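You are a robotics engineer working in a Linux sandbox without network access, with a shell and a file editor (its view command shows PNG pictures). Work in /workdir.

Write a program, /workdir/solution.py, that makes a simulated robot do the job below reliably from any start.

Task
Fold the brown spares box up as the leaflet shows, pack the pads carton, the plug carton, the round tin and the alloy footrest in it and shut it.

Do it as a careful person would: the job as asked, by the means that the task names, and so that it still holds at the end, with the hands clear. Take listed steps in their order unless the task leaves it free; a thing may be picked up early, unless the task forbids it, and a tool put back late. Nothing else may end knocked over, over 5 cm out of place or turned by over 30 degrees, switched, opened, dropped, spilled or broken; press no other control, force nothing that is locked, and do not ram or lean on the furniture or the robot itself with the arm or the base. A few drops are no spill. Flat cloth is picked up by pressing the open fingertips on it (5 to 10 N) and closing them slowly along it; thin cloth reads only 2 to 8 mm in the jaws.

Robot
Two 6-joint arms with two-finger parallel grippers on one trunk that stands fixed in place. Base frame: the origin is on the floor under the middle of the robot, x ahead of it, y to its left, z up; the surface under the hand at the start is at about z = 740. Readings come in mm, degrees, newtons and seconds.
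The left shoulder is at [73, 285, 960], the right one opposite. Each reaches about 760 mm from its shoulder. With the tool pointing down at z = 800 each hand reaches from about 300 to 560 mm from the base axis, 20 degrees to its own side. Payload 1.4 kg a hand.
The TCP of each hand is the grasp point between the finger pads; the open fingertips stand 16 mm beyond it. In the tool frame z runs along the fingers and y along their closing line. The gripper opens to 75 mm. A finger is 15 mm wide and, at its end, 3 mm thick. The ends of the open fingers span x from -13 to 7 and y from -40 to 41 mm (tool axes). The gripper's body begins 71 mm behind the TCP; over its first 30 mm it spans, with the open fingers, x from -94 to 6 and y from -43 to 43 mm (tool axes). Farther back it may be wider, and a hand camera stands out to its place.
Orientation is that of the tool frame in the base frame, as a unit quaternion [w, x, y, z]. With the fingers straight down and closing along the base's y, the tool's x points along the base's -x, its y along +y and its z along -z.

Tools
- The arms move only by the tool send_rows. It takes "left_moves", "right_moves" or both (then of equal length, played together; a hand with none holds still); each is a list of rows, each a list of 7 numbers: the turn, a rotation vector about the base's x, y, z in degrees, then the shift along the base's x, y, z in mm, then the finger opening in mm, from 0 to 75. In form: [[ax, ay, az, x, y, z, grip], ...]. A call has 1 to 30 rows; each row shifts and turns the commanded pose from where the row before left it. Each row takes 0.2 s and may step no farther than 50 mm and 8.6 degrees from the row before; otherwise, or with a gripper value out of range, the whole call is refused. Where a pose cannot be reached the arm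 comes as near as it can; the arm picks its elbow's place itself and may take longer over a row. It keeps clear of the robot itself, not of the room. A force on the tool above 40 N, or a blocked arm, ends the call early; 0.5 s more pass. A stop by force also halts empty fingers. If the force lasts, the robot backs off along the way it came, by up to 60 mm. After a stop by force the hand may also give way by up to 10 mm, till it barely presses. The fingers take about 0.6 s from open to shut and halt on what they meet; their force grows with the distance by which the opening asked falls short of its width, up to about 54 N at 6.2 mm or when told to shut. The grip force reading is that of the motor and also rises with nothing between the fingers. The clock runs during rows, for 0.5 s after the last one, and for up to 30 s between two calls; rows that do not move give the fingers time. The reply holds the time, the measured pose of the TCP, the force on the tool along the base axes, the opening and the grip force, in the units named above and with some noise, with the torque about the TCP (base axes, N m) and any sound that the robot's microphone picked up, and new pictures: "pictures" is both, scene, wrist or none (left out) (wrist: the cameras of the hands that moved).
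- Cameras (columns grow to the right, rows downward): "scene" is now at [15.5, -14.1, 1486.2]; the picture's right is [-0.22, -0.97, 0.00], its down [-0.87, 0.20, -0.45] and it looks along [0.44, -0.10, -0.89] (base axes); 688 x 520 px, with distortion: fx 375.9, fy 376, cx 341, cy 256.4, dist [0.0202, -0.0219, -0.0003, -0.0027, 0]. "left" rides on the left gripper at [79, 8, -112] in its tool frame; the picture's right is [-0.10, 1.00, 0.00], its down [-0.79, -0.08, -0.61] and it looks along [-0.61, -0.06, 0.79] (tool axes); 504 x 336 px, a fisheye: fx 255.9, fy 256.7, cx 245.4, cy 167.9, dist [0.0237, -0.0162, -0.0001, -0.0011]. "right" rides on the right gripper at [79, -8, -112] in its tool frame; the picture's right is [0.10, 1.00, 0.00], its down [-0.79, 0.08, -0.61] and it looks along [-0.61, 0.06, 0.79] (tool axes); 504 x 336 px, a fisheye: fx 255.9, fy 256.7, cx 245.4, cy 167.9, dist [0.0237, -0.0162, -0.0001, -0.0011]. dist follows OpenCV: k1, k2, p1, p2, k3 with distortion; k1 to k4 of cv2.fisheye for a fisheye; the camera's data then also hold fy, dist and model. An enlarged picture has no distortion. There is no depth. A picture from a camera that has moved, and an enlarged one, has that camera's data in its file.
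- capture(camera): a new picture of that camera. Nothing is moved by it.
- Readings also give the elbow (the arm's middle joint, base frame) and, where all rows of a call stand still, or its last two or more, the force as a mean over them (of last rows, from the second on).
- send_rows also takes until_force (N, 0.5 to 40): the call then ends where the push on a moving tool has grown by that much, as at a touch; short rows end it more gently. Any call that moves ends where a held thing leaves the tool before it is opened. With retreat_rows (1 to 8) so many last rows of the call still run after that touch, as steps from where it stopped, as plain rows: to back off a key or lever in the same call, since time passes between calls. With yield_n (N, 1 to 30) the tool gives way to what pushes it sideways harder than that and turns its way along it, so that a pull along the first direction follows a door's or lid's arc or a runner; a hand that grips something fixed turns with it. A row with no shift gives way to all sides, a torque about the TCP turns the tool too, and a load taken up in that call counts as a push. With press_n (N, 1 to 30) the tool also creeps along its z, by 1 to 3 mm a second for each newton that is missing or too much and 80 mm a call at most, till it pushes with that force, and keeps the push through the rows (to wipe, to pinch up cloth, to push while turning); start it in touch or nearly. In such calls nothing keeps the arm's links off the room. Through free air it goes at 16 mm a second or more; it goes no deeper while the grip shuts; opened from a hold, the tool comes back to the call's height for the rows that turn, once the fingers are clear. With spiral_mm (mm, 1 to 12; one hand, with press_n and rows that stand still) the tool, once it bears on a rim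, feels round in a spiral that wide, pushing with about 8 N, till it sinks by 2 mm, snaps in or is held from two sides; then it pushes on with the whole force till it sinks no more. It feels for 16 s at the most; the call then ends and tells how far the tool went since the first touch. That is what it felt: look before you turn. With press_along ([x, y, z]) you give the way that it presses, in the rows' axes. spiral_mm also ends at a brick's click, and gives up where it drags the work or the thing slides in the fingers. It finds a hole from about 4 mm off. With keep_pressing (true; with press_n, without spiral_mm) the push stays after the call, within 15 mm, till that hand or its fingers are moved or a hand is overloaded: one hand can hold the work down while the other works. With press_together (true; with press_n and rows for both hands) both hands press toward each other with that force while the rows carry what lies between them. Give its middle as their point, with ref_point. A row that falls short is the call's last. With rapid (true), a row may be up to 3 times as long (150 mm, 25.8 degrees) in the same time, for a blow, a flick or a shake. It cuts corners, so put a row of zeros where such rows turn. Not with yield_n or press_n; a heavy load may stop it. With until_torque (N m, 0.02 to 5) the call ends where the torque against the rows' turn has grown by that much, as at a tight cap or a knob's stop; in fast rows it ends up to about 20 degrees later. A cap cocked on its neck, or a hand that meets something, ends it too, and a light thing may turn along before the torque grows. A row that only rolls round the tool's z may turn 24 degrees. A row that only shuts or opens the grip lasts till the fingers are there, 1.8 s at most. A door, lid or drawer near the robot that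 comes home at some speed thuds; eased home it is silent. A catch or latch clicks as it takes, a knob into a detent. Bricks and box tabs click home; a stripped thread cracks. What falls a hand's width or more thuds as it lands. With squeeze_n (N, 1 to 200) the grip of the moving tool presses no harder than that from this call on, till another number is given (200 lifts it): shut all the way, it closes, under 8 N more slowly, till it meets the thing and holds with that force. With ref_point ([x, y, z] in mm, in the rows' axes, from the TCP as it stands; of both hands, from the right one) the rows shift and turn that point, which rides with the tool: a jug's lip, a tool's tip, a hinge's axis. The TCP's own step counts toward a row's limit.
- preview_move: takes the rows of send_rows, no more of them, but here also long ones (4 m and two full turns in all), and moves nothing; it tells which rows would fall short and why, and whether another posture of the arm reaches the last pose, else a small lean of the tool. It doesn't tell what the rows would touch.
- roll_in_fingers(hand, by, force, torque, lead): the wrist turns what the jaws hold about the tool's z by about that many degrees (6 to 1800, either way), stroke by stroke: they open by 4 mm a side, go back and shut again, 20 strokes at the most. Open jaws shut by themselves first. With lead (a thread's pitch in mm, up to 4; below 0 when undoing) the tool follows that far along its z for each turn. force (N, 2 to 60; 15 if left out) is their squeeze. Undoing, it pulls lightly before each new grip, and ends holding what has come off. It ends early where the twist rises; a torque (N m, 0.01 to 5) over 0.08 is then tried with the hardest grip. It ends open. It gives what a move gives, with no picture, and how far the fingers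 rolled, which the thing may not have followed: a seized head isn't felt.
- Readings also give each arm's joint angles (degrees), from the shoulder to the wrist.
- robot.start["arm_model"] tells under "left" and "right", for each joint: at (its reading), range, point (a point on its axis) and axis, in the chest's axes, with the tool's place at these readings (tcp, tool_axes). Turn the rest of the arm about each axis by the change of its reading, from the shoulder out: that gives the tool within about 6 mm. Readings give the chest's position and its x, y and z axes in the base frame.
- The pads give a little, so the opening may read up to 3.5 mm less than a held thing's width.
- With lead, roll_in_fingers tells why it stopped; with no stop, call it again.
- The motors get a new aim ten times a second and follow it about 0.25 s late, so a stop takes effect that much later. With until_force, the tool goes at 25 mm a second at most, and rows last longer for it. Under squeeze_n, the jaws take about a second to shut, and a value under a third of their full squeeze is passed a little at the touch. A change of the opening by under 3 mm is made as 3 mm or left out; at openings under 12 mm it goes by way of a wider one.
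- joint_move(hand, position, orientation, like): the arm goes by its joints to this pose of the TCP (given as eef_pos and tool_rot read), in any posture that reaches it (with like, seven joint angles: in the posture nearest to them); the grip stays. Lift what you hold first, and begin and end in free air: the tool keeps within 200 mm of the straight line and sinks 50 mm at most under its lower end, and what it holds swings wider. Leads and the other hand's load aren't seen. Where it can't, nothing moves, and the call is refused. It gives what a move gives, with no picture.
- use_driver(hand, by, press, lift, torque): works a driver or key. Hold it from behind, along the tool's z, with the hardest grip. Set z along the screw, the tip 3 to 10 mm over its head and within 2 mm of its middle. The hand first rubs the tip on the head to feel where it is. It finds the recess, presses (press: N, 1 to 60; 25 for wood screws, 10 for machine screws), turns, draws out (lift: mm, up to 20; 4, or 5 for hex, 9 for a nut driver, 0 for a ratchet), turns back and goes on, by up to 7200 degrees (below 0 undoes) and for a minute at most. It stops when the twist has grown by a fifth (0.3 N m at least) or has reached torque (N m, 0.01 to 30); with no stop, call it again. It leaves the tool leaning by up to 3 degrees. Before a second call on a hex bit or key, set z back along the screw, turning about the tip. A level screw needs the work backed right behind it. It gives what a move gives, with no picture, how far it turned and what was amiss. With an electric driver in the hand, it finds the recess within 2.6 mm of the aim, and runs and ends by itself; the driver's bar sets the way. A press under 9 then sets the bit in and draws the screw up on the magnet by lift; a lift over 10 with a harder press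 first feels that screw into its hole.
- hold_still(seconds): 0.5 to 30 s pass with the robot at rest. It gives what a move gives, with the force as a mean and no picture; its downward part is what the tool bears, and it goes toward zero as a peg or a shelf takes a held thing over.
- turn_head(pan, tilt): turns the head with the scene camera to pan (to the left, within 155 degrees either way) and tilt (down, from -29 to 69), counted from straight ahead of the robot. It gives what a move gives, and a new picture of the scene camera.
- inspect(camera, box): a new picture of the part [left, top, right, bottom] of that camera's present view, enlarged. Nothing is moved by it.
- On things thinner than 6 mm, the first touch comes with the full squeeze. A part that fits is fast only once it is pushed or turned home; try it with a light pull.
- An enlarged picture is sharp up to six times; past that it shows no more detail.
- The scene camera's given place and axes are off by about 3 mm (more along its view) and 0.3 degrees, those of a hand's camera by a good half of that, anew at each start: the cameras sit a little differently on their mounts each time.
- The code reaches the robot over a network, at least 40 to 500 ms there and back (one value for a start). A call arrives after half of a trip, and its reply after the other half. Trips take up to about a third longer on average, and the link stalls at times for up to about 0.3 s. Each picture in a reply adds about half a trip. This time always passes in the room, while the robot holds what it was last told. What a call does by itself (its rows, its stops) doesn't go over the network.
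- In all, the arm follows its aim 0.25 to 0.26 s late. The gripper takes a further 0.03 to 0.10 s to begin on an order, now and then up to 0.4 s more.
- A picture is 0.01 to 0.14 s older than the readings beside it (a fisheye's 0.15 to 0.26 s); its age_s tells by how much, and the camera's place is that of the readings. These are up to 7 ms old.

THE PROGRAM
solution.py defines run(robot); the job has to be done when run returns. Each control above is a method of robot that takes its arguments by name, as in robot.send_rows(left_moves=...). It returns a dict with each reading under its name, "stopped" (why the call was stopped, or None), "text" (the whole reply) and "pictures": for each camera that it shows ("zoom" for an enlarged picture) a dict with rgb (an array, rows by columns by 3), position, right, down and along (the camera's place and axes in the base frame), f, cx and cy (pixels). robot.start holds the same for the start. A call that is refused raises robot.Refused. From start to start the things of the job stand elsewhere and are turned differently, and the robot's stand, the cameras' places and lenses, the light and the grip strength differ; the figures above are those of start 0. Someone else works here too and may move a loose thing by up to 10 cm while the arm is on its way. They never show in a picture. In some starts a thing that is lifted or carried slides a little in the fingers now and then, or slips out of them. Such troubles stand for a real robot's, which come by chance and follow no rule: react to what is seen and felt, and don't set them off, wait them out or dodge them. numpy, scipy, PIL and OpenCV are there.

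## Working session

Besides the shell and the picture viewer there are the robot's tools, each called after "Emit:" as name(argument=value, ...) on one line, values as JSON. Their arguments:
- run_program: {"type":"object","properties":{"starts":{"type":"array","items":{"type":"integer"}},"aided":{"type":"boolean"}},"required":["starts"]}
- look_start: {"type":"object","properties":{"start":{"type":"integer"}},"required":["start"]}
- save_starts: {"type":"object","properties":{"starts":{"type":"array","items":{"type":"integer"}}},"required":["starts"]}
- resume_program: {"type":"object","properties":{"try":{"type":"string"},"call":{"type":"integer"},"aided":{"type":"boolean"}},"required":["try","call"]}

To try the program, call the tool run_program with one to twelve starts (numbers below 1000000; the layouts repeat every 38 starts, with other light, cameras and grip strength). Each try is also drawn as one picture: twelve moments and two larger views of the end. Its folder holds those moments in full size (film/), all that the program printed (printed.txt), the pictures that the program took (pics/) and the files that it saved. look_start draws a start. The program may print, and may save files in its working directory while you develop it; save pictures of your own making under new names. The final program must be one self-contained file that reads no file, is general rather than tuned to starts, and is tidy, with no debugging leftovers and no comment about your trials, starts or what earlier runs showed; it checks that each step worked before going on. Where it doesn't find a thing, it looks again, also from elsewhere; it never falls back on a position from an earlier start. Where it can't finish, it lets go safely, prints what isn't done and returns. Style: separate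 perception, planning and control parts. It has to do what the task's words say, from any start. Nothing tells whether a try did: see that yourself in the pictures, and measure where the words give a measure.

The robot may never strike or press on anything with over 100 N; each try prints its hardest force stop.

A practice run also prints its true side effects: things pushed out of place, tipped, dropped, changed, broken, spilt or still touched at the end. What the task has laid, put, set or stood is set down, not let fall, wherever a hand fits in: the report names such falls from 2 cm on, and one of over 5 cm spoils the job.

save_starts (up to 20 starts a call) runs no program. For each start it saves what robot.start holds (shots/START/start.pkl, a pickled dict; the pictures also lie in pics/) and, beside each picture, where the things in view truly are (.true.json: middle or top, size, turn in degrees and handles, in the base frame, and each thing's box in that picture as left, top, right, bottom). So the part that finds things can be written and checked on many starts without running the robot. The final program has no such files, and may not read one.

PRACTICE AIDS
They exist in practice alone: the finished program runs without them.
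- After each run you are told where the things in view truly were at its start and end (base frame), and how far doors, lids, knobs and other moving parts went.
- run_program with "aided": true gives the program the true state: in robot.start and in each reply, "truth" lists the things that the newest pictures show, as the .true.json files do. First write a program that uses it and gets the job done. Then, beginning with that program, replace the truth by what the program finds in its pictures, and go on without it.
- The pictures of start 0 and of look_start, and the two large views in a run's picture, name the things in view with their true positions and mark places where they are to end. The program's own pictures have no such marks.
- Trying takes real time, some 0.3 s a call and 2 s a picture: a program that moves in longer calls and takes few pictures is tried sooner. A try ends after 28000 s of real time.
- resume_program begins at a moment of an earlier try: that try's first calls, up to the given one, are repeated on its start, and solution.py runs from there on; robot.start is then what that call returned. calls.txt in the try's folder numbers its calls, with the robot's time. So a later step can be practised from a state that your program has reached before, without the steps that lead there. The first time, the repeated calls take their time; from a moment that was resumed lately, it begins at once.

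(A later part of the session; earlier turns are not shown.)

```bash
cd /workdir; ls; wc -l lib/*.py; cat tmp/c.sh; cat tmp/sum.sh; cat tmp/build.sh
```

```text
__pycache__
exp
lib
pics
runs
shots
solution.py
start0
tmp
   259 lib/a_geom.py
   162 lib/b_model.py
   317 lib/c_vision.py
   307 lib/d_control.py
   166 lib/e_eyes.py
   292 lib/f_plan.py
   162 lib/g_hands.py
   361 lib/h_fold.py
   135 lib/i_pack.py
   126 lib/j_job.py
  2287 total
#!/bin/bash
# c.sh RUNDIR from to [grep -v]: compact slice of one log
grep -v "${4:-^zzz}" /workdir/runs/$1/log.txt | sed -n "/$2/,/$3/p" | sed -E 's/ lag [0-9]+\/[0-9]+//; s/ miss \[[^]]*\]//; s/ 74[12] / /; s/ +/ /g; s/\[ /[/g; s/\.0\b//g; s/-0\b/0/g; s/ \| *$//; s/ rot \[[^]]*\]//' | cut -c1-170
#!/bin/bash
for d in /workdir/runs/$1_start*; do echo "$(basename $d) ck $(grep CHECKPOINT $d/log.txt | tail -1 | cut -d' ' -f2-) t $(tail -1 $d/log.txt | cut -d']' -f1) oh $(grep overhang $d/log.txt | awk '{printf "%s ",$2}')"; awk '/^STEP/{s=$2" "$3" "$4" "$5} /TROUBLE|GAVE|REFUSED|OUT OF|thud/{print "     ["s"] "$0}' $d/log.txt | cut -c1-130 | uniq -c; done
#!/bin/bash
# usage: build.sh experiment.py [checkpoint.pkl ...]
cd /workdir; cat lib/[a-k]_*.py exp/common.py $1 > solution.py
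shift
if [ -n "$1" ]; then python3 -c "
import base64,zlib,sys
print('CK =',repr([base64.b64encode(zlib.compress(open(f,'rb').read())).decode() for f in sys.argv[1:]]))" "$@" >> solution.py; fi
python3 -m py_compile solution.py
```

```bash
cd /workdir; cat lib/h_fold.py
```

```text
# ======================================================================
# The job: folding
# ======================================================================

class Folder(Worker):
    """Folds the blank up."""

    def stroke(self, arm, jaw, inset, start, lean):
        """The outer pad bears on the panel's edge and carries it up while the hand rolls inward over its heel."""
        steps = []
        for angle in np.linspace(-3, lean, int(lean / 3.5) + 1)[1:]:
            heel = np.interp(angle, (5, 20), (inset, 3))
            span = jaw.span(angle, heel, start)
            steps.append(jaw.standing(angle, heel, span, 17 - angle / 10, grip=min(arm.grip, span - 15), inward=2))
        self.bear(arm, steps, 22 - lean / 12, speed=70)
        tell(self.rig, " lever %d %.0f" % (lean, span), arm, jaw.frame, jaw.heel(arm.opening))  # dev

    def pinch(self, arm, jaw, inset, lean):
        """Shut the jaws on the half raised panel and bend it far past upright."""
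        path = zip(np.linspace(inset, 5, 5), np.linspace(arm.opening - 6, 0, 5))
        self.bear(arm, [jaw.standing(0, u, max(g, 3), 10, grip=g) for u, g in path] + [jaw.standing(0, 5, 3, 10, wait=0.6)],
                  10, squeeze_n=200)
        tell(self.rig, " pinch", arm, jaw.frame, jaw.heel(arm.opening))  # dev
        steps = [jaw.standing(a, 5, 3, 10 + a / 15) for a in np.linspace(0, lean, 8)]
        for step, angle in zip(steps, np.linspace(0, lean, 8)):
            step.push[3:] += jaw.axis * crease_moment(90 + angle, jaw.length) / 1000
        self.bear(arm, steps + steps[-1:] * 2, 14, speed=100)
        tell(self.rig, " bent %d" % lean, arm, jaw.frame, jaw.heel(arm.opening))  # dev

    def lever(self, arm, jaw, start, lean, bend, dip):
        """Stand across the crease, leaning by dip so that the outer fingertip is on the bench, and work the panel further up.
        Returns whether the jaws got it by its faces."""
        wide = min(75.0, jaw.depth + 24)
        inset = min(13.0, wide - jaw.depth - 7)
        self.rig.move(arm, jaw.standing(dip, inset, wide, height=60, grip=wide), jaw.standing(dip, inset, wide, height=12), speed=110)
        press = 22 if start < 30 else 14
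        self.bear(arm, [jaw.standing(dip, inset, wide, force, wait=0.6, both=True) for force in (3, press - 5, press - 5)], press, speed=40)
        half = inset + 0.42 * jaw.depth - 3
        span = max(half, jaw.span(0, inset, start))
        self.bear(arm, [jaw.standing(dip, inset, span, press - 5, grip=half, wait=0.8, both=True)] * 2, press, squeeze_n=18)
        tell(self.rig, " shut %g" % dip, arm, jaw.frame, jaw.heel(arm.opening))  # dev
        pinched = start > 15 and arm.opening < half + 9
        if pinched:
            self.pinch(arm, jaw, inset, min(lean, bend))
        else:
            self.stroke(arm, jaw, inset, start, min(lean, 42) if start < 5 else lean)
        now, inset, wide = np.degrees(np.arcsin(jaw.frame[:3, 0] @ arm.goal[:3, 2])), 6, 40 if pinched else min(wide, 68)
        self.rig.move(arm, jaw.standing(now, inset, wide, min(8.0, -arm.push[2]), grip=wide, wait=0.8), squeeze_n=200)
        self.rig.hold_measured([arm], 8)
        self.rig.move(arm, jaw.standing(min(now, 10 if pinched else 30), inset, wide, height=12),
                      jaw.standing(0, inset + 6, wide, height=50), jaw.standing(0, 25, 75, height=75, grip=75), speed=130, free=True)
        return pinched

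    def crease(self, name, along, camera, place, tilt=0.0, bend=58, least=55, room=12.0):
        """With the box at this place, lever a flat panel up till the jaws can take it, and bend it that far past upright,
        so that it stays at least that steep. tilt helps the wrist with that last bend."""
        arm, pinched = self.left, False
        for n in range(14):
            if self.box[name] >= least + 12 * (not pinched):
                return
            self.bring(*place, 22, room=room)
            self.park(self.right)
            stance = name, along, camera, tilt * (self.box[name] > 30)
            above = Straddle(self.box, *stance).standing(0, 25, 75, height=75).pose
            if max(distance(arm.goal, above)[0] / 30, distance(arm.goal, above)[1] / 10) > 1:
                self.travel(arm, above, 75)
                self.look(arm)
            jaw, start = Straddle(self.box, *stance), self.box[name]
            across = [other for other in ("far", "far_wing") if other != name and self.box[other] > 30 and name.startswith("near")]
            obstacles = self.leaflet + self.box.slabs([panel for other in across for panel in carried(other)])
            lean = jaw.greatest_lean(arm, 58 if start > 30 and bend > 20 else 48, obstacles)
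            pinched = self.lever(arm, jaw, start, lean, bend, (-5, -3, -6.5, -4)[n % 4])
            tell(self.rig, name)  # dev
            self.eyes.touched()
            self.look(arm, **{name: (0, 90 if pinched else min(90, start + 48))})
        raise Failure("the %s panel does not stay up" % name)

    def flatten(self, name, along, spot, press):
        """While the right hand holds the blank at the spot, lay a raised panel over as far as it goes, so that it keeps square."""
        arm, jaw = self.left, Straddle(self.box, name, along, Y)
        reach, outward = jaw.depth - 9, jaw.frame[:3, 0]

        def touch(angle, lean, force):
            pose = jaw.pose(lean, reach * cosd(angle) + 2 * sind(angle), reach * sind(angle) + 3, jaw.heel(0))
            return Step(pose, 0, force * (Z * cosd(angle) - outward * sind(angle)))
        first = jaw.pose(4, reach * cosd(min(self.box[name], 80)) + 16, reach - 4, jaw.heel(0))
        self.travel(arm, raised(first, 40), 0)
        self.hold(self.right, self.box.pose @ hand(0, (90, 28), (*spot, CARD)), 20)
        self.rig.move(arm, first, touch(90, 2, 1), touch(110, -3, 2), touch(128, -9, 4), touch(144, -15, 5), speed=90)
        tell(self.rig, " over", arm, jaw.frame, jaw.heel(0))  # dev
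        self.bear(arm, [touch(152, -18, force) for force in (press / 2, *[press - 5] * 4)], press,
                  along=-Z * 0.92 - outward * 0.39, speed=40)
        tell(self.rig, " pressed", arm, jaw.frame, jaw.heel(0))  # dev
        self.rig.hold_measured([arm], 8)
        self.rig.move(arm, touch(125, -9, 1), touch(100, 0, 0), raised(touch(75, 4, 0).pose, 15), raised(first, 45), speed=120)
        self.lift_off(self.right)
        tell(self.rig, name)  # dev

    def stand_up(self, name, along, spot, press, square):
        """Set a side or a wing upright: crease it, then lay it over."""
        near, y = name.startswith("near"), 120 if PANELS[name].parent == "floor" else -90
        if near:
            self.crease(name, along, Y, (max(400.0, self.bench[0] + 110), y), tilt=20)
        else:
            self.crease(name, along, Y, (372, y), room=50)
        self.flatten(name, along + 22 * (y < 0), spot, press)
        self.eyes.expect(**{name: square})
        self.travel(self.left, Straddle(self.box, name, along + 45, Y).pose(0, -88, 92, TIP))
        self.look(self.left, **{name: (40, square + 10)})
        if self.box[name] < square - 16:
            raise Failure("the %s panel does not keep square" % name)
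        self.eyes.expect(**{name: square})

    def ear_stance(self, arm, name):
        """The way of taking an ear that leaves the arm the most room throughout."""
        holder = self.rig.other(arm)
        around = holder.hulls(holder.goal, 0) + self.leaflet

        def merit(stance):
            poses = [ear_grip(self.box, name, angle, *stance).pose for angle in (12, 40, 75, 110, 152)]
            return min(min(2 * arm.margin(pose), clearance(arm.hulls(pose, 30), around))
                       for pose in poses + [raised(poses[0], 45), raised(poses[2], 45)]) - abs(stance[1]) / 2
        stance = max(((sense, tilt) for sense in (1, -1) for tilt in (0, 14, -14, 22, -22)), key=merit)
        log("  stance", stance, round(merit(stance)))  # dev
        return stance

    def tuck_ear(self, arm, name):
        """Take an ear by its faces and turn it far past square; a front ear that stands out would drag on the front wall."""
        stance, folds = self.ear_stance(arm, name), {}

        def grip(angle):
            return ear_grip(self.box, name, max(12, angle), *stance)
        for _ in range(3):
            self.travel(arm, raised(grip(self.box[name]).pose, 45), 68)
            self.look(arm, **folds)
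            start = grip(self.box[name]).pose
            most = max([150] + [angle for angle in (155, 160, 165) if name.endswith("front") and arm.margin(grip(angle).pose) > 2])
            self.rig.move(arm, raised(start, 35), start, speed=90, free=True)
            self.rig.move(arm, Step(start, 0, wait=0.8))
            tell(self.rig, " got " + name, arm, self.box.pose)  # dev
            if arm.opening > 1:
                self.rig.move(arm, *(grip(a) for a in (*range(30, most + 1, 15), most) if a > self.box[name]), speed=130)
                tell(self.rig, " turned %d " % most + name, arm, self.box.pose)  # dev
            turned = arm.opening > 1 and distance(arm.pose, grip(most).pose)[1] < 25
            if turned:
                self.rig.move(arm, *(grip(angle).pose for angle in range(most - 15, most - 76, -15)), speed=130)
            self.rig.move(arm, Step(arm.goal, 34, wait=0.6), raised(arm.goal, 50), speed=130)
            tell(self.rig, " left " + name)  # dev
            if turned:
                return self.eyes.expect(**{name: 0.52 * most})
            folds = {PANELS[name].parent: (54, 90), name: (-12, 80)}
        raise Failure("the %s ear does not stay in" % name)

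    def flatten_ear(self, arm, name):
        """Press a back ear flat on its side, so that it keeps square: the back wall would jam on one that stands out."""
        sweep, shut, leave = ear_fold(self.box, name)
        self.travel(arm, sweep[0].pose, sweep[0].grip)
        self.rig.move(arm, *sweep[1:], speed=70)
        tell(self.rig, " swept " + name, arm, self.box.pose)  # dev
        self.rig.move(arm, *shut, squeeze_n=18)
        tell(self.rig, " flat " + name, arm, self.box.pose)  # dev
        flat = arm.opening < 13
        self.rig.move(arm, *leave, speed=90, squeeze_n=200)
        tell(self.rig, " left " + name)  # dev
        if not flat:
            raise Failure("the %s ear has not gone flat" % name)
        self.eyes.expect(**{name: 92.0})

    def tuck_ears(self, arm, names, spot):
        """One hand holds the blank down at the spot while the other turns two ears in."""
        holder, names = self.rig.other(arm), [name for name in names if name not in self.done]
        if names:
            self.travel(arm, self.box.pose @ hand(0, (90 * holder.side, 35), (0, 190 * arm.side, 110)), 68)
            self.hold(holder, self.box.pose @ hand(0, (90 * arm.side, 25), (*spot, CARD)), 20)
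            for name in names:
                if self.box[name] < 60:
                    self.tuck_ear(arm, name)
                if name.endswith("back"):
                    self.flatten_ear(arm, name)
                self.done.add(name)
            self.lift_off(holder)

    def raise_front(self):
        """Bend the front wall's crease, so that the wall stays half raised."""
        arm = self.right
        self.travel(arm, front_wedge(self.box)[0].pose, 0)
        self.hold(self.left, self.box.pose @ hand(0, (-90, 20), (-35, 42, CARD)), 20)
        self.look(arm)
        stop = self.rig.move(arm, *front_wedge(self.box), speed=80)
        tell(self.rig, " raised")  # dev
        self.eyes.expect(front=42.0)
        if stop:
            raise Failure("the fingers did not get under the front wall")

    def roll_over(self, arm, steps):
        """Roll the strip down over the ears; where it jams on them, ease off and go again. Returns whether it is down."""
        for _ in range(3):
            self.rig.follow(arm, steps, within=7)
            tell(self.rig, " rolled z %.0f" % (arm.point(TIP)[2] - TABLE_Z), arm, self.rig.ref)  # dev
            if arm.point(TIP)[2] < TABLE_Z + 47:
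                return True
            self.rig.move(arm, Step(raised(steps[0].pose, 12), steps[0].grip, wait=1.0), speed=80)
        return False

    def lock(self, arm):
        """With the double wall in the jaws, bear on it with the palm, and vary the squeeze till the tabs find their slots."""
        tip, self.rig.heard = np.maximum(arm.point(TIP), vec(-np.inf, -np.inf, TABLE_Z + 17)), ""
        self.rig.insist(arm, Step(arm.goal, 0, arm.push, wait=0.6), squeeze_n=9)
        self.rig.insist(arm, hem_press(self.box, tip, 66, 0), speed=70)
        self.rig.insist(arm, hem_press(self.box, tip, 58, 6), speed=70)
        height = np.clip(arm.point(PALM)[2] - TABLE_Z, 58, 70) - 8
        tell(self.rig, " palm 6 z %.0f" % (height + 8), arm, self.rig.ref)  # dev
        for press, squeeze in ((14, 9), (21, 9), (25, 9), (25, 4), (22, 200), (25, 8), (27, 3), (22, 200), (27, 13), (22, 200), (27, 5)):
            self.rig.insist(arm, hem_press(self.box, tip, height, press), speed=70, squeeze_n=squeeze)
            tell(self.rig, " palm %d/%d z %.0f" % (press, squeeze, arm.point(PALM)[2] - TABLE_Z), arm, self.rig.ref)  # dev
            if "click" in self.rig.heard:
                break
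        self.rig.insist(arm, hem_press(self.box, tip, height + 8, 0))
        self.rig.move(arm, hem_press(self.box, tip, height + 12, 0, 30), squeeze_n=200)

    def roll_front(self):
        """Stand the front wall up, roll its top and inner wall over the ears and press the tabs in."""
        arm = self.right
        first = front_roll(self.box)[0][0]
        self.travel(arm, first.pose, first.grip)
        if not self.holder:
            self.hold(self.left, self.box.pose @ hand(0, (-90, 20), (-35, 42, CARD)), 20)
        self.look(arm, front=(0, 70))
        if self.box["front"] < 22:
            raise Failure("the front wall does not stay up")
        enter, rise, roll, shut = front_roll(self.box)
        self.rig.ref = Straddle(self.box, "front", 0, -X).frame  # dev
        if self.rig.move(arm, *enter, *rise, speed=80):
            raise Failure("the jaws did not get over the front wall")
        tell(self.rig, " risen", arm, self.rig.ref)  # dev
        if self.roll_over(arm, roll):
            self.rig.follow(arm, shut, speed=40, within=9)
            self.rig.insist(arm, Step(arm.goal, 0, arm.push, wait=0.8))
            tell(self.rig, " squeezed", arm, self.rig.ref)  # dev
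            if 6 < arm.opening < 13:
                self.lock(arm)
        self.rig.move(arm, Step(arm.goal, 36 if arm.opening < 38 else 75, wait=0.6), raised(arm.goal, 70), speed=100, loose=True)
        self.lift_off(self.left)
        tell(self.rig, "front")  # dev

    def press_home(self):
        """Press the double wall's top down from above, so that the tabs go in all the way."""
        arm = self.right
        self.travel(arm, self.box.pose @ hand(90, (0, 0), (0, -83, 95)), 30)
        self.look(arm)
        top = self.box.pose @ hand(90, (0, 0), (0, -83, 56))
        self.rig.move(arm, raised(top, 25), raised(top, 6), speed=70, free=True)
        for press in (4, 20, 33):
            self.rig.move(arm, Step(top, push=-Z * press, wait=0.4), speed=50)
            tell(self.rig, " hem %d" % press, arm, self.box.pose)  # dev
            if arm.point(TIP)[2] < TABLE_Z + 45:
                break
        self.rig.move(arm, top, raised(top, 45), speed=100)
        tell(self.rig, "hem")  # dev

    def lift_lid(self):
        """Take the lid by its flap and bend the back wall's crease so far that a hand fits under the lid."""
        arm = self.left

        def grip(back, bend=0):
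            return flap_grip(self.box, back, self.box["lid"] + bend)
        self.travel(arm, drawn_back(grip(self.box["back"]), 55), 40)
        self.look(arm, flap=(30, 75))
        start = self.box["back"]
        self.rig.move(arm, drawn_back(grip(start), 40), grip(start), speed=80, free=True)
        self.rig.move(arm, Step(grip(start), 0, wait=0.8))
        tell(self.rig, " got flap", arm, self.box.pose)  # dev
        if arm.opening > 1:
            lift = [Step(grip(back, min(9, back / 2)), push=Z * 1.5) for back in range(8, 49, 8) if back > start]
            self.rig.move(arm, *takewhile(lambda step: arm.margin(step.pose) > 2, lift), speed=110)
            tell(self.rig, " lifted", arm, self.box.pose)  # dev
            self.rig.move(arm, grip(30, 4), grip(21), speed=110)
        self.rig.move(arm, Step(arm.goal, 40, wait=0.6), drawn_back(arm.goal, 55), speed=110)
        tell(self.rig, " let go")  # dev

    def push_lid(self, *rows):
        """Waypoints for the shut fingers that go under the raised lid and then follow it: folds, reach, lean and push."""
        low = max(4.0, self.box["back"] - 14)
        first = frame(pos=self.box.pose[:3, 1] * 75) @ lid_touch(self.box, low, 0, 150, -55).pose
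        self.travel(self.left, first, 0)
        return [lid_touch(self.box, back, max(lid, self.box["lid"]), *touch) for back, lid, *touch in
                ((low, 0, 150, -55), *(row for row in rows if row[0] > low + 10))]

    def raise_back(self):
        """Stand the back wall upright, and let it down again as far as it springs."""
        arm = self.left
        self.hold(self.right, self.box.pose @ hand(0, (90, 25), (-20, -20, CARD)), 15)
        if self.box["back"] < 12:
            self.lift_lid()
            self.eyes.expect(back=20.0)
            self.look(arm, back=(0, 40))
        if self.box["back"] > 6:
            path = self.push_lid((30, 6, 135, -55), (50, 8, 115, -50), (70, 9, 105, -48, 2), (93, 12, 100, -48, 2))
            self.rig.move(arm, *path, speed=110)
            tell(self.rig, " upright", arm)  # dev
            self.rig.move(arm, *(lid_touch(self.box, back, 0, reach, -50, 0) for back, reach in ((70, 105), (48, 115), (30, 140))),
                          speed=130)
            self.rig.move(arm, frame(pos=self.box.pose[:3, 1] * 70) @ arm.goal)
            self.eyes.expect(back=44.0)
        self.lift_off(self.right)
        tell(self.rig, "back")  # dev

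    def lower_lid(self):
        """While the right hand steadies the box, the left stands the back wall up and brings the lid half down."""
        box = self.box
        path = self.push_lid((50, 8, 110, -48), (70, 10, 95, -48, 1.5, 36), (92, 12, 86, -48, 2.4, 72), (92, 30, 86, -48, 2.8, 72))
        self.hold(self.right, over_front(box, -16, 60).pose, 12)
        self.rig.move(self.left, *path, lid_stance(box, 41, 2.5, 3), lid_stance(box, 50, 3, 2.5), speed=90)
        tell(self.rig, " half", self.left, box.pose)  # dev
        self.rig.hold_measured([self.right], 8)
        self.holder = None
        self.rig.move(self.right, over_front(box, 15, 78), over_front(box, 45, 90), speed=130)

    def steer_flap(self):
        """The back of the right finger bends the flap by its edge, and guides it down as the left hand lowers the lid.
        Returns whether the flap has gone inside the front wall."""
        left, right, box, back = self.left, self.right, self.box, self.box.pose[:3, 1]
        self.rig.move_both({left: [lid_stance(box, 64, 3.5, 1.5)], right: [over_front(box, 40, 80, -15)]}, speed=90, free=True)
        tell(self.rig, " low", left, box.pose)  # dev
        seat, extra = left.miss @ back, 0.0
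        for lid, down, *place, push in ((64, 3.5, 9, 80, -15, 1), (64, 6, -4, 68, -15, 4.5), (64, 10, -15, 63, -19, 5),
                                        (69, 11, -16, 62, -26, 5), (73, 11, -16, 61, -35, 5), (78, 11, -15, 61, -42, 6)):
            for _ in range(3):
                if self.rig.move_both({left: [lid_stance(box, lid, down, push + 0.5)],
                                       right: [over_front(box, *place, push + extra)]}, speed=50):
                    raise Failure("the hands were stopped at the lid")
                short = max(0.0, left.miss @ back - seat) - right.miss @ back
                extra = np.clip(extra + 0.15 * short, -3, 5)
                tell(self.rig, " flap %d/%d short %.0f extra %.1f" % (lid, place[0], short, extra), right, box.pose)  # dev
                tell(self.rig, "   left", left, box.pose)  # dev
                if short < 4:
                    break
        inside = short < 8 and right.miss[2] < 12
        out = frame(pos=right.miss) @ right.goal
        self.rig.move_both({left: [lid_stance(box, lid + 3 * inside, 6, 3, 55)] * 2,
                            right: [frame(pos=back * -14 + Z * 6) @ out, frame(pos=back * -50 + Z * 20) @ out]}, speed=50)
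        tell(self.rig, " out %s" % inside, left, box.pose)  # dev
        return inside

    def shut_lid(self):
        """Bring the lid down with its flap inside the front wall, and press it home."""
        self.lower_lid()
        if not any(self.steer_flap() for _ in range(3)):
            raise Failure("the flap does not go inside the front wall")
        box, right = self.box, self.right
        self.rig.move(right, over_front(box, 30, 115, -50), over_front(box, -25, 108, -35), speed=110, free=True)
        for press in (3, 7, 13):
            self.rig.move(right, *[over_front(box, -25, 56, -35, 0, press)] * 2, speed=40)
            tell(self.rig, " home %d" % press, right, box.pose)  # dev
            if right.miss[2] < 0.5:
                break
        self.rig.move(self.left, self.left.goal, drawn_back(self.left.goal, 60), speed=70)
        self.rig.move(right, over_front(box, -25, 58, -35), over_front(box, -10, 120, -35), speed=60)
        tell(self.rig, "shut")  # dev
```

```bash
cd /workdir; cat lib/f_plan.py
```

```text
# ======================================================================
# Planning: hand poses and paths, worked out from the box as it is seen
# ======================================================================

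def hand(yaw, lean, tip, at=TIP):
    """A tool pose with its point at on tip; lean: the direction that the fingers point to, and how far from down."""
    rot = turn(vec(sind(lean[0]), -cosd(lean[0]), 0), lean[1]) @ turn(Z, yaw) @ DOWN
    return frame(rot, vec(*tip) - rot @ at)


def raised(pose, height):
    return frame(pos=Z * height) @ pose


def drawn_back(pose, length):
    return pose @ frame(pos=-Z * length)


def free_way(arm, target, grip, obstacles, speed):
    """Samples that take the arm to the target clear of the obstacles, over the top where need be."""
    def room(q):
        hulls = arm.hulls(arm.error.true_pose(q, np.zeros(6)), max(grip, arm.grip))
        return min(clearance(hulls, obstacles, 25.0), min(hull[:, 2].min() for hull in hulls[:5]) - TABLE_Z)

    needed = min(room(arm.goal_q), room(arm.joints_for(target)[0]), 25.0) - 3
    best = None
    for height in (0, 120, 190, 260, 330):
        lifted = [raised(pose, TABLE_Z + height - pose[2, 3]) for pose in (arm.goal, target)
                  if pose[2, 3] < TABLE_Z + height - 10]
        samples = arm.swing([pose for pose in lifted if arm.margin(pose) > 0] + [target], grip, speed)
        least = min(room(q) for q, _, _ in samples)
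        if least >= needed:
            return samples
        if best is None or least > best[0]:
            best = least, samples
    if best[0] <= 0 < needed:
        raise Failure("the %s arm finds no free way" % arm.name)
    return best[1]


def crease_moment(angle, length):
    """What a crease of this length resists with (N mm) when first bent to this angle."""
    return length / 167 * min(13.0 * angle, 250.0)


class Straddle:
    """The jaws across a crease whose inner panel lies on the bench: u runs outward from the crease, z up from the
    bench, and lean tips the hand inward. The hand camera is on the side that camera (a world direction) names, and
    tilt tips the hand to that side."""

    def __init__(self, box, name, along, camera, tilt=0.0):
        panel = PANELS[name]
        side = np.cross(Z, panel.outward)
        place = frame(np.c_[panel.outward, side, Z], panel.hinge * (1, 1, 0) + np.abs(side) * along)
        self.frame = box.frames()[panel.parent] @ place
        self.depth = {"inner": 50.9, "top": 57.6}.get(name, panel.depth)
        self.axis, self.length = -self.frame[:3, 1], np.linalg.norm(panel.outline[0] - panel.outline[-1])
        self.sense = np.sign(self.frame[:3, 1] @ camera)
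        self.rot = turn(Z, -90 * self.sense) @ DOWN @ turn(Y, -tilt)
        self.tip = TIP + X * 4.5 * (tilt > 0)

    def pose(self, lean, u, z, at):
        rot = turn(Y, -lean) @ self.rot
        return self.frame @ frame(rot, vec(u, 0, z) - rot @ at)

    def heel(self, opening):
        """The inner fingertip's outer corner, in the tool frame."""
        return self.tip - Y * self.sense * (opening / 2 + 3)

    def standing(self, lean, inset, opening, press=0.0, height=CARD, grip=None, wait=0.0, both=False, inward=0.0):
        """The inner fingertip on the inner panel, its heel inset from the crease; both: the press is shared."""
        heel, push = self.heel(opening), -Z * press - self.frame[:3, 0] * inward
        return Step(self.pose(lean, -inset, height, heel), grip, push, self.tip if both else heel, wait)

    def span(self, lean, inset, start):
        """The opening while the outer pad carries the panel's edge along from the angle start."""
        rise = min(self.depth * sind(start) + inset * sind(lean), 0.9 * self.depth)
        return np.sqrt(self.depth ** 2 - rise ** 2) + inset * cosd(lean) - 3

    def greatest_lean(self, arm, wanted, obstacles):
        for lean in range(20, wanted + 1, 2):
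            poses = [self.standing(lean, *place).pose for place in ((18, 45), (6, 3))]
            if min(map(arm.margin, poses)) < 3 or clearance(arm.hulls(poses[1], 3), obstacles, 3.0) < 3:
                return lean - 2
        return wanted


def ear_grip(box, name, angle, sense, tilt):
    """The jaws on an ear's top edge; sense 1 has the hand camera beyond the ear's free end, -1 over its crease."""
    panel = PANELS[name]
    down, outward = -PANELS[panel.parent].outward, panel.outward
    rot = np.c_[outward * sense, np.cross(down, outward * sense), down] @ turn(Y, -tilt)
    place, rest = (box.changed(**{panel.parent: side, name: angle}).frames()[name]
                   for side in (84, np.interp(angle, (0, 60), (box[panel.parent], 82))))
    rot, spot = place[:3, :3] @ rot, apply(rest, -down * 123 + outward * 120 + Z * CARD / 2)
    torque = place[:3, :3] @ panel.axis * crease_moment(angle, 48) / 1000
    return Step(frame(rot, spot - rot @ TIP), None, np.r_[0, 0, 0, torque])


def ear_fold(box, name):
    """Three lists of waypoints: the open jaws come down astride the side behind its back ear and sweep the ear round;
    they shut on both; they let the ear out again while the outer finger backs the side."""
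    jaw = Straddle(box, PANELS[name].parent, 0, Y, 20)

    def step(y, u, z, opening, sweep=0.0, wait=0.0):
        pose = frame(pos=box.pose[:3, 1] * y) @ jaw.pose(0, u, z, jaw.tip)
        return Step(pose, opening, -box.pose[:3, 1] * sweep, wait=wait)
    sweep = (116, -1, 80, 44), (116, -1, 31, 44), (85, -1, 31, 44, 1), (62, -5, 31, 44, 2), (52, -4, 31, 26, 1)
    shut = (52, -1, 31, 0), (52, -1, 31, 0, 0, 1.2)
    leave = (52, -9, 31, 30, 0, 0.6), (100, -9, 32, 34), (104, -9, 85, 34)
    return [[step(*row) for row in rows] for rows in (sweep, shut, leave)]


FRONT_GRIP = -45.0
PALM = vec(-90, 0, -71)


def front_step(box, u, z, lean, opening, inward, down):
    """A waypoint at the front wall: the inner fingertip's place, lean and opening, and the push inward and down."""
    jaw = Straddle(box, "front", FRONT_GRIP, -X)
    pose = jaw.pose(lean, u, z, jaw.heel(max(opening, 9 * (u < 0)) - 3))
    return Step(pose, opening, -jaw.frame[:3, 0] * inward - Z * down, jaw.heel(opening), 0.4)


def front_wedge(box):
    """The shut fingers go under the front strip like a wedge, stand the wall upright and let it spring back."""
    places = ((125, 70, 0, 0), (125, 17, 0, 0), (95, 11, 0, 0), (74, 10, 0, 0), (60, 10, 3, 0), (48, 11, 5, -1),
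              (40, 19, 5, -2), (32, 31, 4, -3), (21, 40, 5, -2), (10, 43, 5, -1), (2, 44, 6, 0),
              (24, 38, 1, 0), (52, 30, 0, 0), (78, 36, 0, 0), (90, 110, 0, 0))
    return [front_step(box, u, z, -48, 0, inward, down) for u, z, inward, down in places]


def front_roll(box):
    """Four lists of waypoints: the open jaws come to the half raised wall and stand it upright, by the strip's face or, if
    the strip is bent far over already, by the wall's; the outer finger backs it while the inner one rolls the strip over
    the ears and down; the jaws shut on the double wall."""
    into_jaw = inverse(Straddle(box, "front", 0, -X).frame)

    def on_inner(top, inner, reach, front=90):
        place = box.changed(front=front, top=top, inner=inner).frames()["inner"]
        return apply(into_jaw @ place, PANELS["inner"].hinge * Y - Y * reach)[::2]
    if box["top"] + box["inner"] > 82:
        enter = (50, 136, -48, 66, 0, 0), (18, 78, -48, 66, 0, 0)
        rise = [(36 * cosd(front) - 44, 36 * sind(front) + 50, -48, 66, 6, 0) for front in (55, 70, 90)]
    else:
        start = min(box["front"], 46)
        enter = [(*(on_inner(2, 45, 28, start) + shift), -48, 46, 0, 0) for shift in ((32, 55), (20, 0))]
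        rise = [(*on_inner(2, inner, 30, front), -48, 46, inward, down) for front, inner, inward, down in
                ((start + 3, 50, 1, -0.5), (60, 56, 3, 0), (75, 63, 3.5, 2), (88, 74, 3, 4))]
    roll = ((*on_inner(28, 72, 30), -20, 36, 2.5, 9), (*on_inner(40, 75, 32), -8, 36, 1, 13),
            (*on_inner(52, 78, 34), -2, 33, 0, 15), (*on_inner(62, 78, 36), 0, 29, 0, 15))
    shut = (-21, 28, 0, 20, 0, 9), (-11, 26, 0, 9, 0, 3), (-8, 25, 0, 0, 0, 1)
    return [[front_step(box, *row) for row in rows] for rows in (enter, rise, roll, shut)]


def hem_press(box, tip, rise, press, grip=None):
    """The jaws, their tip left in its place on the double wall, tipped along the wall till the palm is at this height."""
    reach = PALM - TIP
    level = np.degrees(np.arcsin((TABLE_Z + rise - tip[2]) / np.linalg.norm(reach)))
    rot = Straddle(box, "front", 0, -X, level - np.degrees(np.arctan(reach[2] / reach[0]))).pose(0, 0, 0, TIP)[:3, :3]
    return Step(frame(rot, tip - rot @ TIP), grip, -Z * press, PALM, 0.4)


def flap_grip(box, back, lid):
    """The jaws on the faces of the lid's flap."""
    jaw, place = Straddle(box, "back", 0, -X, 18), box.changed(back=back, lid=lid).frames()["flap"]
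    u, _, z = apply(inverse(jaw.frame) @ place, PANELS["flap"].hinge + Y * 22)
    return jaw.pose(back + lid + min(box["flap"], 58) - 90, u, z, TIP)


def lid_touch(box, back, lid, reach, lean, push=1.2, opening=0):
    """The front fingertip on the outside of the lid, reach from its crease, pushing on it."""
    jaw, place = Straddle(box, "back", 0, -X), box.changed(back=back, lid=lid).frames()["lid"]
    u, _, z = apply(inverse(jaw.frame) @ place, (PANELS["lid"].hinge + Y * reach) * Y)
    return Step(jaw.pose(lean, u, z, jaw.heel(opening)), opening, place[:3, 2] * push, jaw.heel(opening))


def lid_stance(box, lid, down, forward, at=45.0):
    """The open fingertips square on the lid, the rear one by its crease: they set the lid's angle and hold the box down.
    Their push acts that far from the crease."""
    jaw = Straddle(box, "back", 0, -X)
    pose = lid_touch(box, 91, lid, 87, lid - 89, opening=72).pose
    return Step(pose, 72, -Z * down - box.pose[:3, 1] * forward, jaw.heel(72) + Y * jaw.sense * (87 - at), 0.4)


def over_front(box, u, z, lean=-60.0, inward=0.0, press=0.0):
    """The shut fingertips, from the front, that far outside the front wall and that high."""
    jaw = Straddle(box, "front", 0, -X)
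    return Step(jaw.pose(lean, u, z, jaw.heel(0)), 0, box.pose[:3, 1] * inward - Z * press, wait=0.4)


WORK_EDGE = -250.0
PACKING = {"pads carton": (-3, 36), "plug carton": (52, 2), "round tin": (-3, -42), "alloy footrest": (-55, 2)}
HOVER = 60.0


def out_of_the_way(arm, thing, bench, reach, spare):
    """Whether the thing lies on the bench beside the folding work, with mm to spare, where the hand takes it from above."""
    low, high = thing.hull().min(0) - spare, thing.hull().max(0) + spare / 2
    return (high[1] < WORK_EDGE + 7 and low[1] > bench[1] + 4 and low[0] > bench[0] + 4 and thing.place[0] > 255
            and np.linalg.norm((thing.place - arm.kin.base)[:2]) < reach)


def parking_places(arm, thing, bench, others):
    """Places out of the way, filled from the near side, that leave the jaws room round this thing and the others."""
    places = [Thing(thing.kind, x, y, yaw) for x in np.arange(280, 570, 12.0) for y in np.arange(-280, -440, -12.0)
              for yaw in range(0, 360, 30)]
    places.sort(key=lambda p: p.place[0] + abs(p.place[1] + 304) + 30 * abs(cosd(p.yaw)) + abs(wrap(p.yaw - thing.yaw)) / 9)
    free = []
    for beside, reach in ((26, 470), (17, 505)):
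        for place in places:
            if len(free) < 150 and out_of_the_way(arm, place, bench, reach, 14) and min(
                    clearance([place.hull(beside)], [other.hull() for other in others], 1.0),
                    clearance([place.hull()], [other.hull(beside) for other in others], 1.0)) > 0.5:
                free.append(place)
    return free


def packing_places(box, kind):
    """The thing's place in the box, lying either way round, and then places a little off it."""
    x, y = PACKING[kind.name]
    return [Thing(kind, *apply(box.pose, (x + dx, y + dy, 0))[:2], box["yaw"] + yaw, CARD)
            for dx, dy in ((0, 0), (4, 0), (-4, 0), (0, -6), (8, -3), (-8, -3)) for yaw in (90, 270)]


def grasps(thing, steepest):
    """Ways to take the thing, the plainest first: the thing as the jaws face it, and the tool's pose in its frame."""
    length, width, _ = thing.kind.size
    options = []
    for yaw in range(0, 360, 15 if thing.kind.round else 180):
        for lean in (0, 12, -12, 24, -24, 36, -36, 46, -46):
            for tilt in (0,) if width > 30 else (0, 12, -12, 22, -22):
                for shift in (0,) if thing.kind.round else (0, length / 4, -length / 4):
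                    rot = turn(X, tilt) @ turn(Y, lean) @ DOWN
                    grasp = frame(rot, vec(shift, 0, 13 + 0.2 * abs(tilt)) - rot @ (TIP - 8 * Z))
                    cost = abs(lean) + 3 * abs(tilt) + abs(shift)
                    options.append((cost + abs(wrap(thing.yaw + yaw - 45)) / 25, thing.turned(thing.yaw + yaw), grasp))
    return [option[1:] for option in sorted(options, key=lambda option: option[0]) if option[0] < steepest]


def hand_fits(arm, pose, opening, obstacles, room):
    """Whether the hand can come down to this pose along its fingers."""
    if min(arm.margin(drawn_back(pose, back), arm.stand_room) for back in (0, HOVER)) < 2:
        return False
    hulls = arm.hulls(pose, opening)
    return (min(hull[:, 2].min() for hull in hulls[2:]) > TABLE_Z + 12 and clearance(hulls[:2], obstacles, room) >= room
            and clearance(hulls[2:], obstacles, 8.0) >= 8)


def carry_way(arm, grasp, thing, target, obstacles):
    """Tool poses that carry the thing level and as low as is clear to over the target, or None."""
    swing = wrap(target.yaw - thing.yaw)
    for height in (32, 74):
        for angle in (swing, swing - 360 * np.sign(swing)):
            stops = [Thing(thing.kind, *(thing.place + (target.place - thing.place) * share)[:2], thing.yaw + angle * share, height)
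                     for share in np.linspace(0, 1, 9)]
            if all(arm.margin(stop.pose @ grasp) > 1 for stop in stops) and all(
                    clearance([stop.hull()] + arm.hulls(stop.pose @ grasp, 50)[2:], obstacles, 8.0) >= 8 for stop in stops):
                return [stop.pose @ grasp for stop in stops]
    return None


def plan_transfer(arm, thing, targets, obstacles, steepest):
    """The thing as the jaws face it, the grasp, the opening to come down with and the target; None if there is no way."""
    width = thing.kind.size[1]
    standing = [hull for hull in obstacles if hull[:, 2].max() > TABLE_Z + 6]
    for faced, grasp in grasps(thing, steepest):
        for opening in (width + 22, width + 13):
            if hand_fits(arm, faced.pose @ grasp, opening, standing, 2.0):
                for target in targets:
                    if (hand_fits(arm, target.pose @ grasp, width + 9, standing, 0.5)
                            and clearance([target.hull()], standing, 2.0) >= 2 and carry_way(arm, grasp, faced, target, standing)):
                        return faced, grasp, opening, target
                break
    return None


def rake_pose(arm, thing, obstacles):
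    """The shut fingers hooked over the far edge of a thing that lies too far off to be taken, and the way to draw it."""
    out = unit((thing.place - arm.kin.base) * (1, 1, 0))
    across = thing.pose[:3, 1] * np.sign(thing.pose[:3, 1] @ out)
    way = across if across @ out > 0.7 and not thing.kind.round else out
    tip = thing.place + way * (((thing.hull() - thing.place) @ way).max() + 11) + Z * 11
    azimuth = np.degrees(np.arctan2(out[1], out[0]))
    for lean in (25, 35, 42, 48, 53):
        for yaw in (90, -90):
            pose = hand(azimuth + yaw, (azimuth, lean), tip)
            if hand_fits(arm, pose, 0, obstacles, 2.0):
                return pose, -way
    raise Failure("the %s lies where the hand cannot take it" % thing.kind.name)
```

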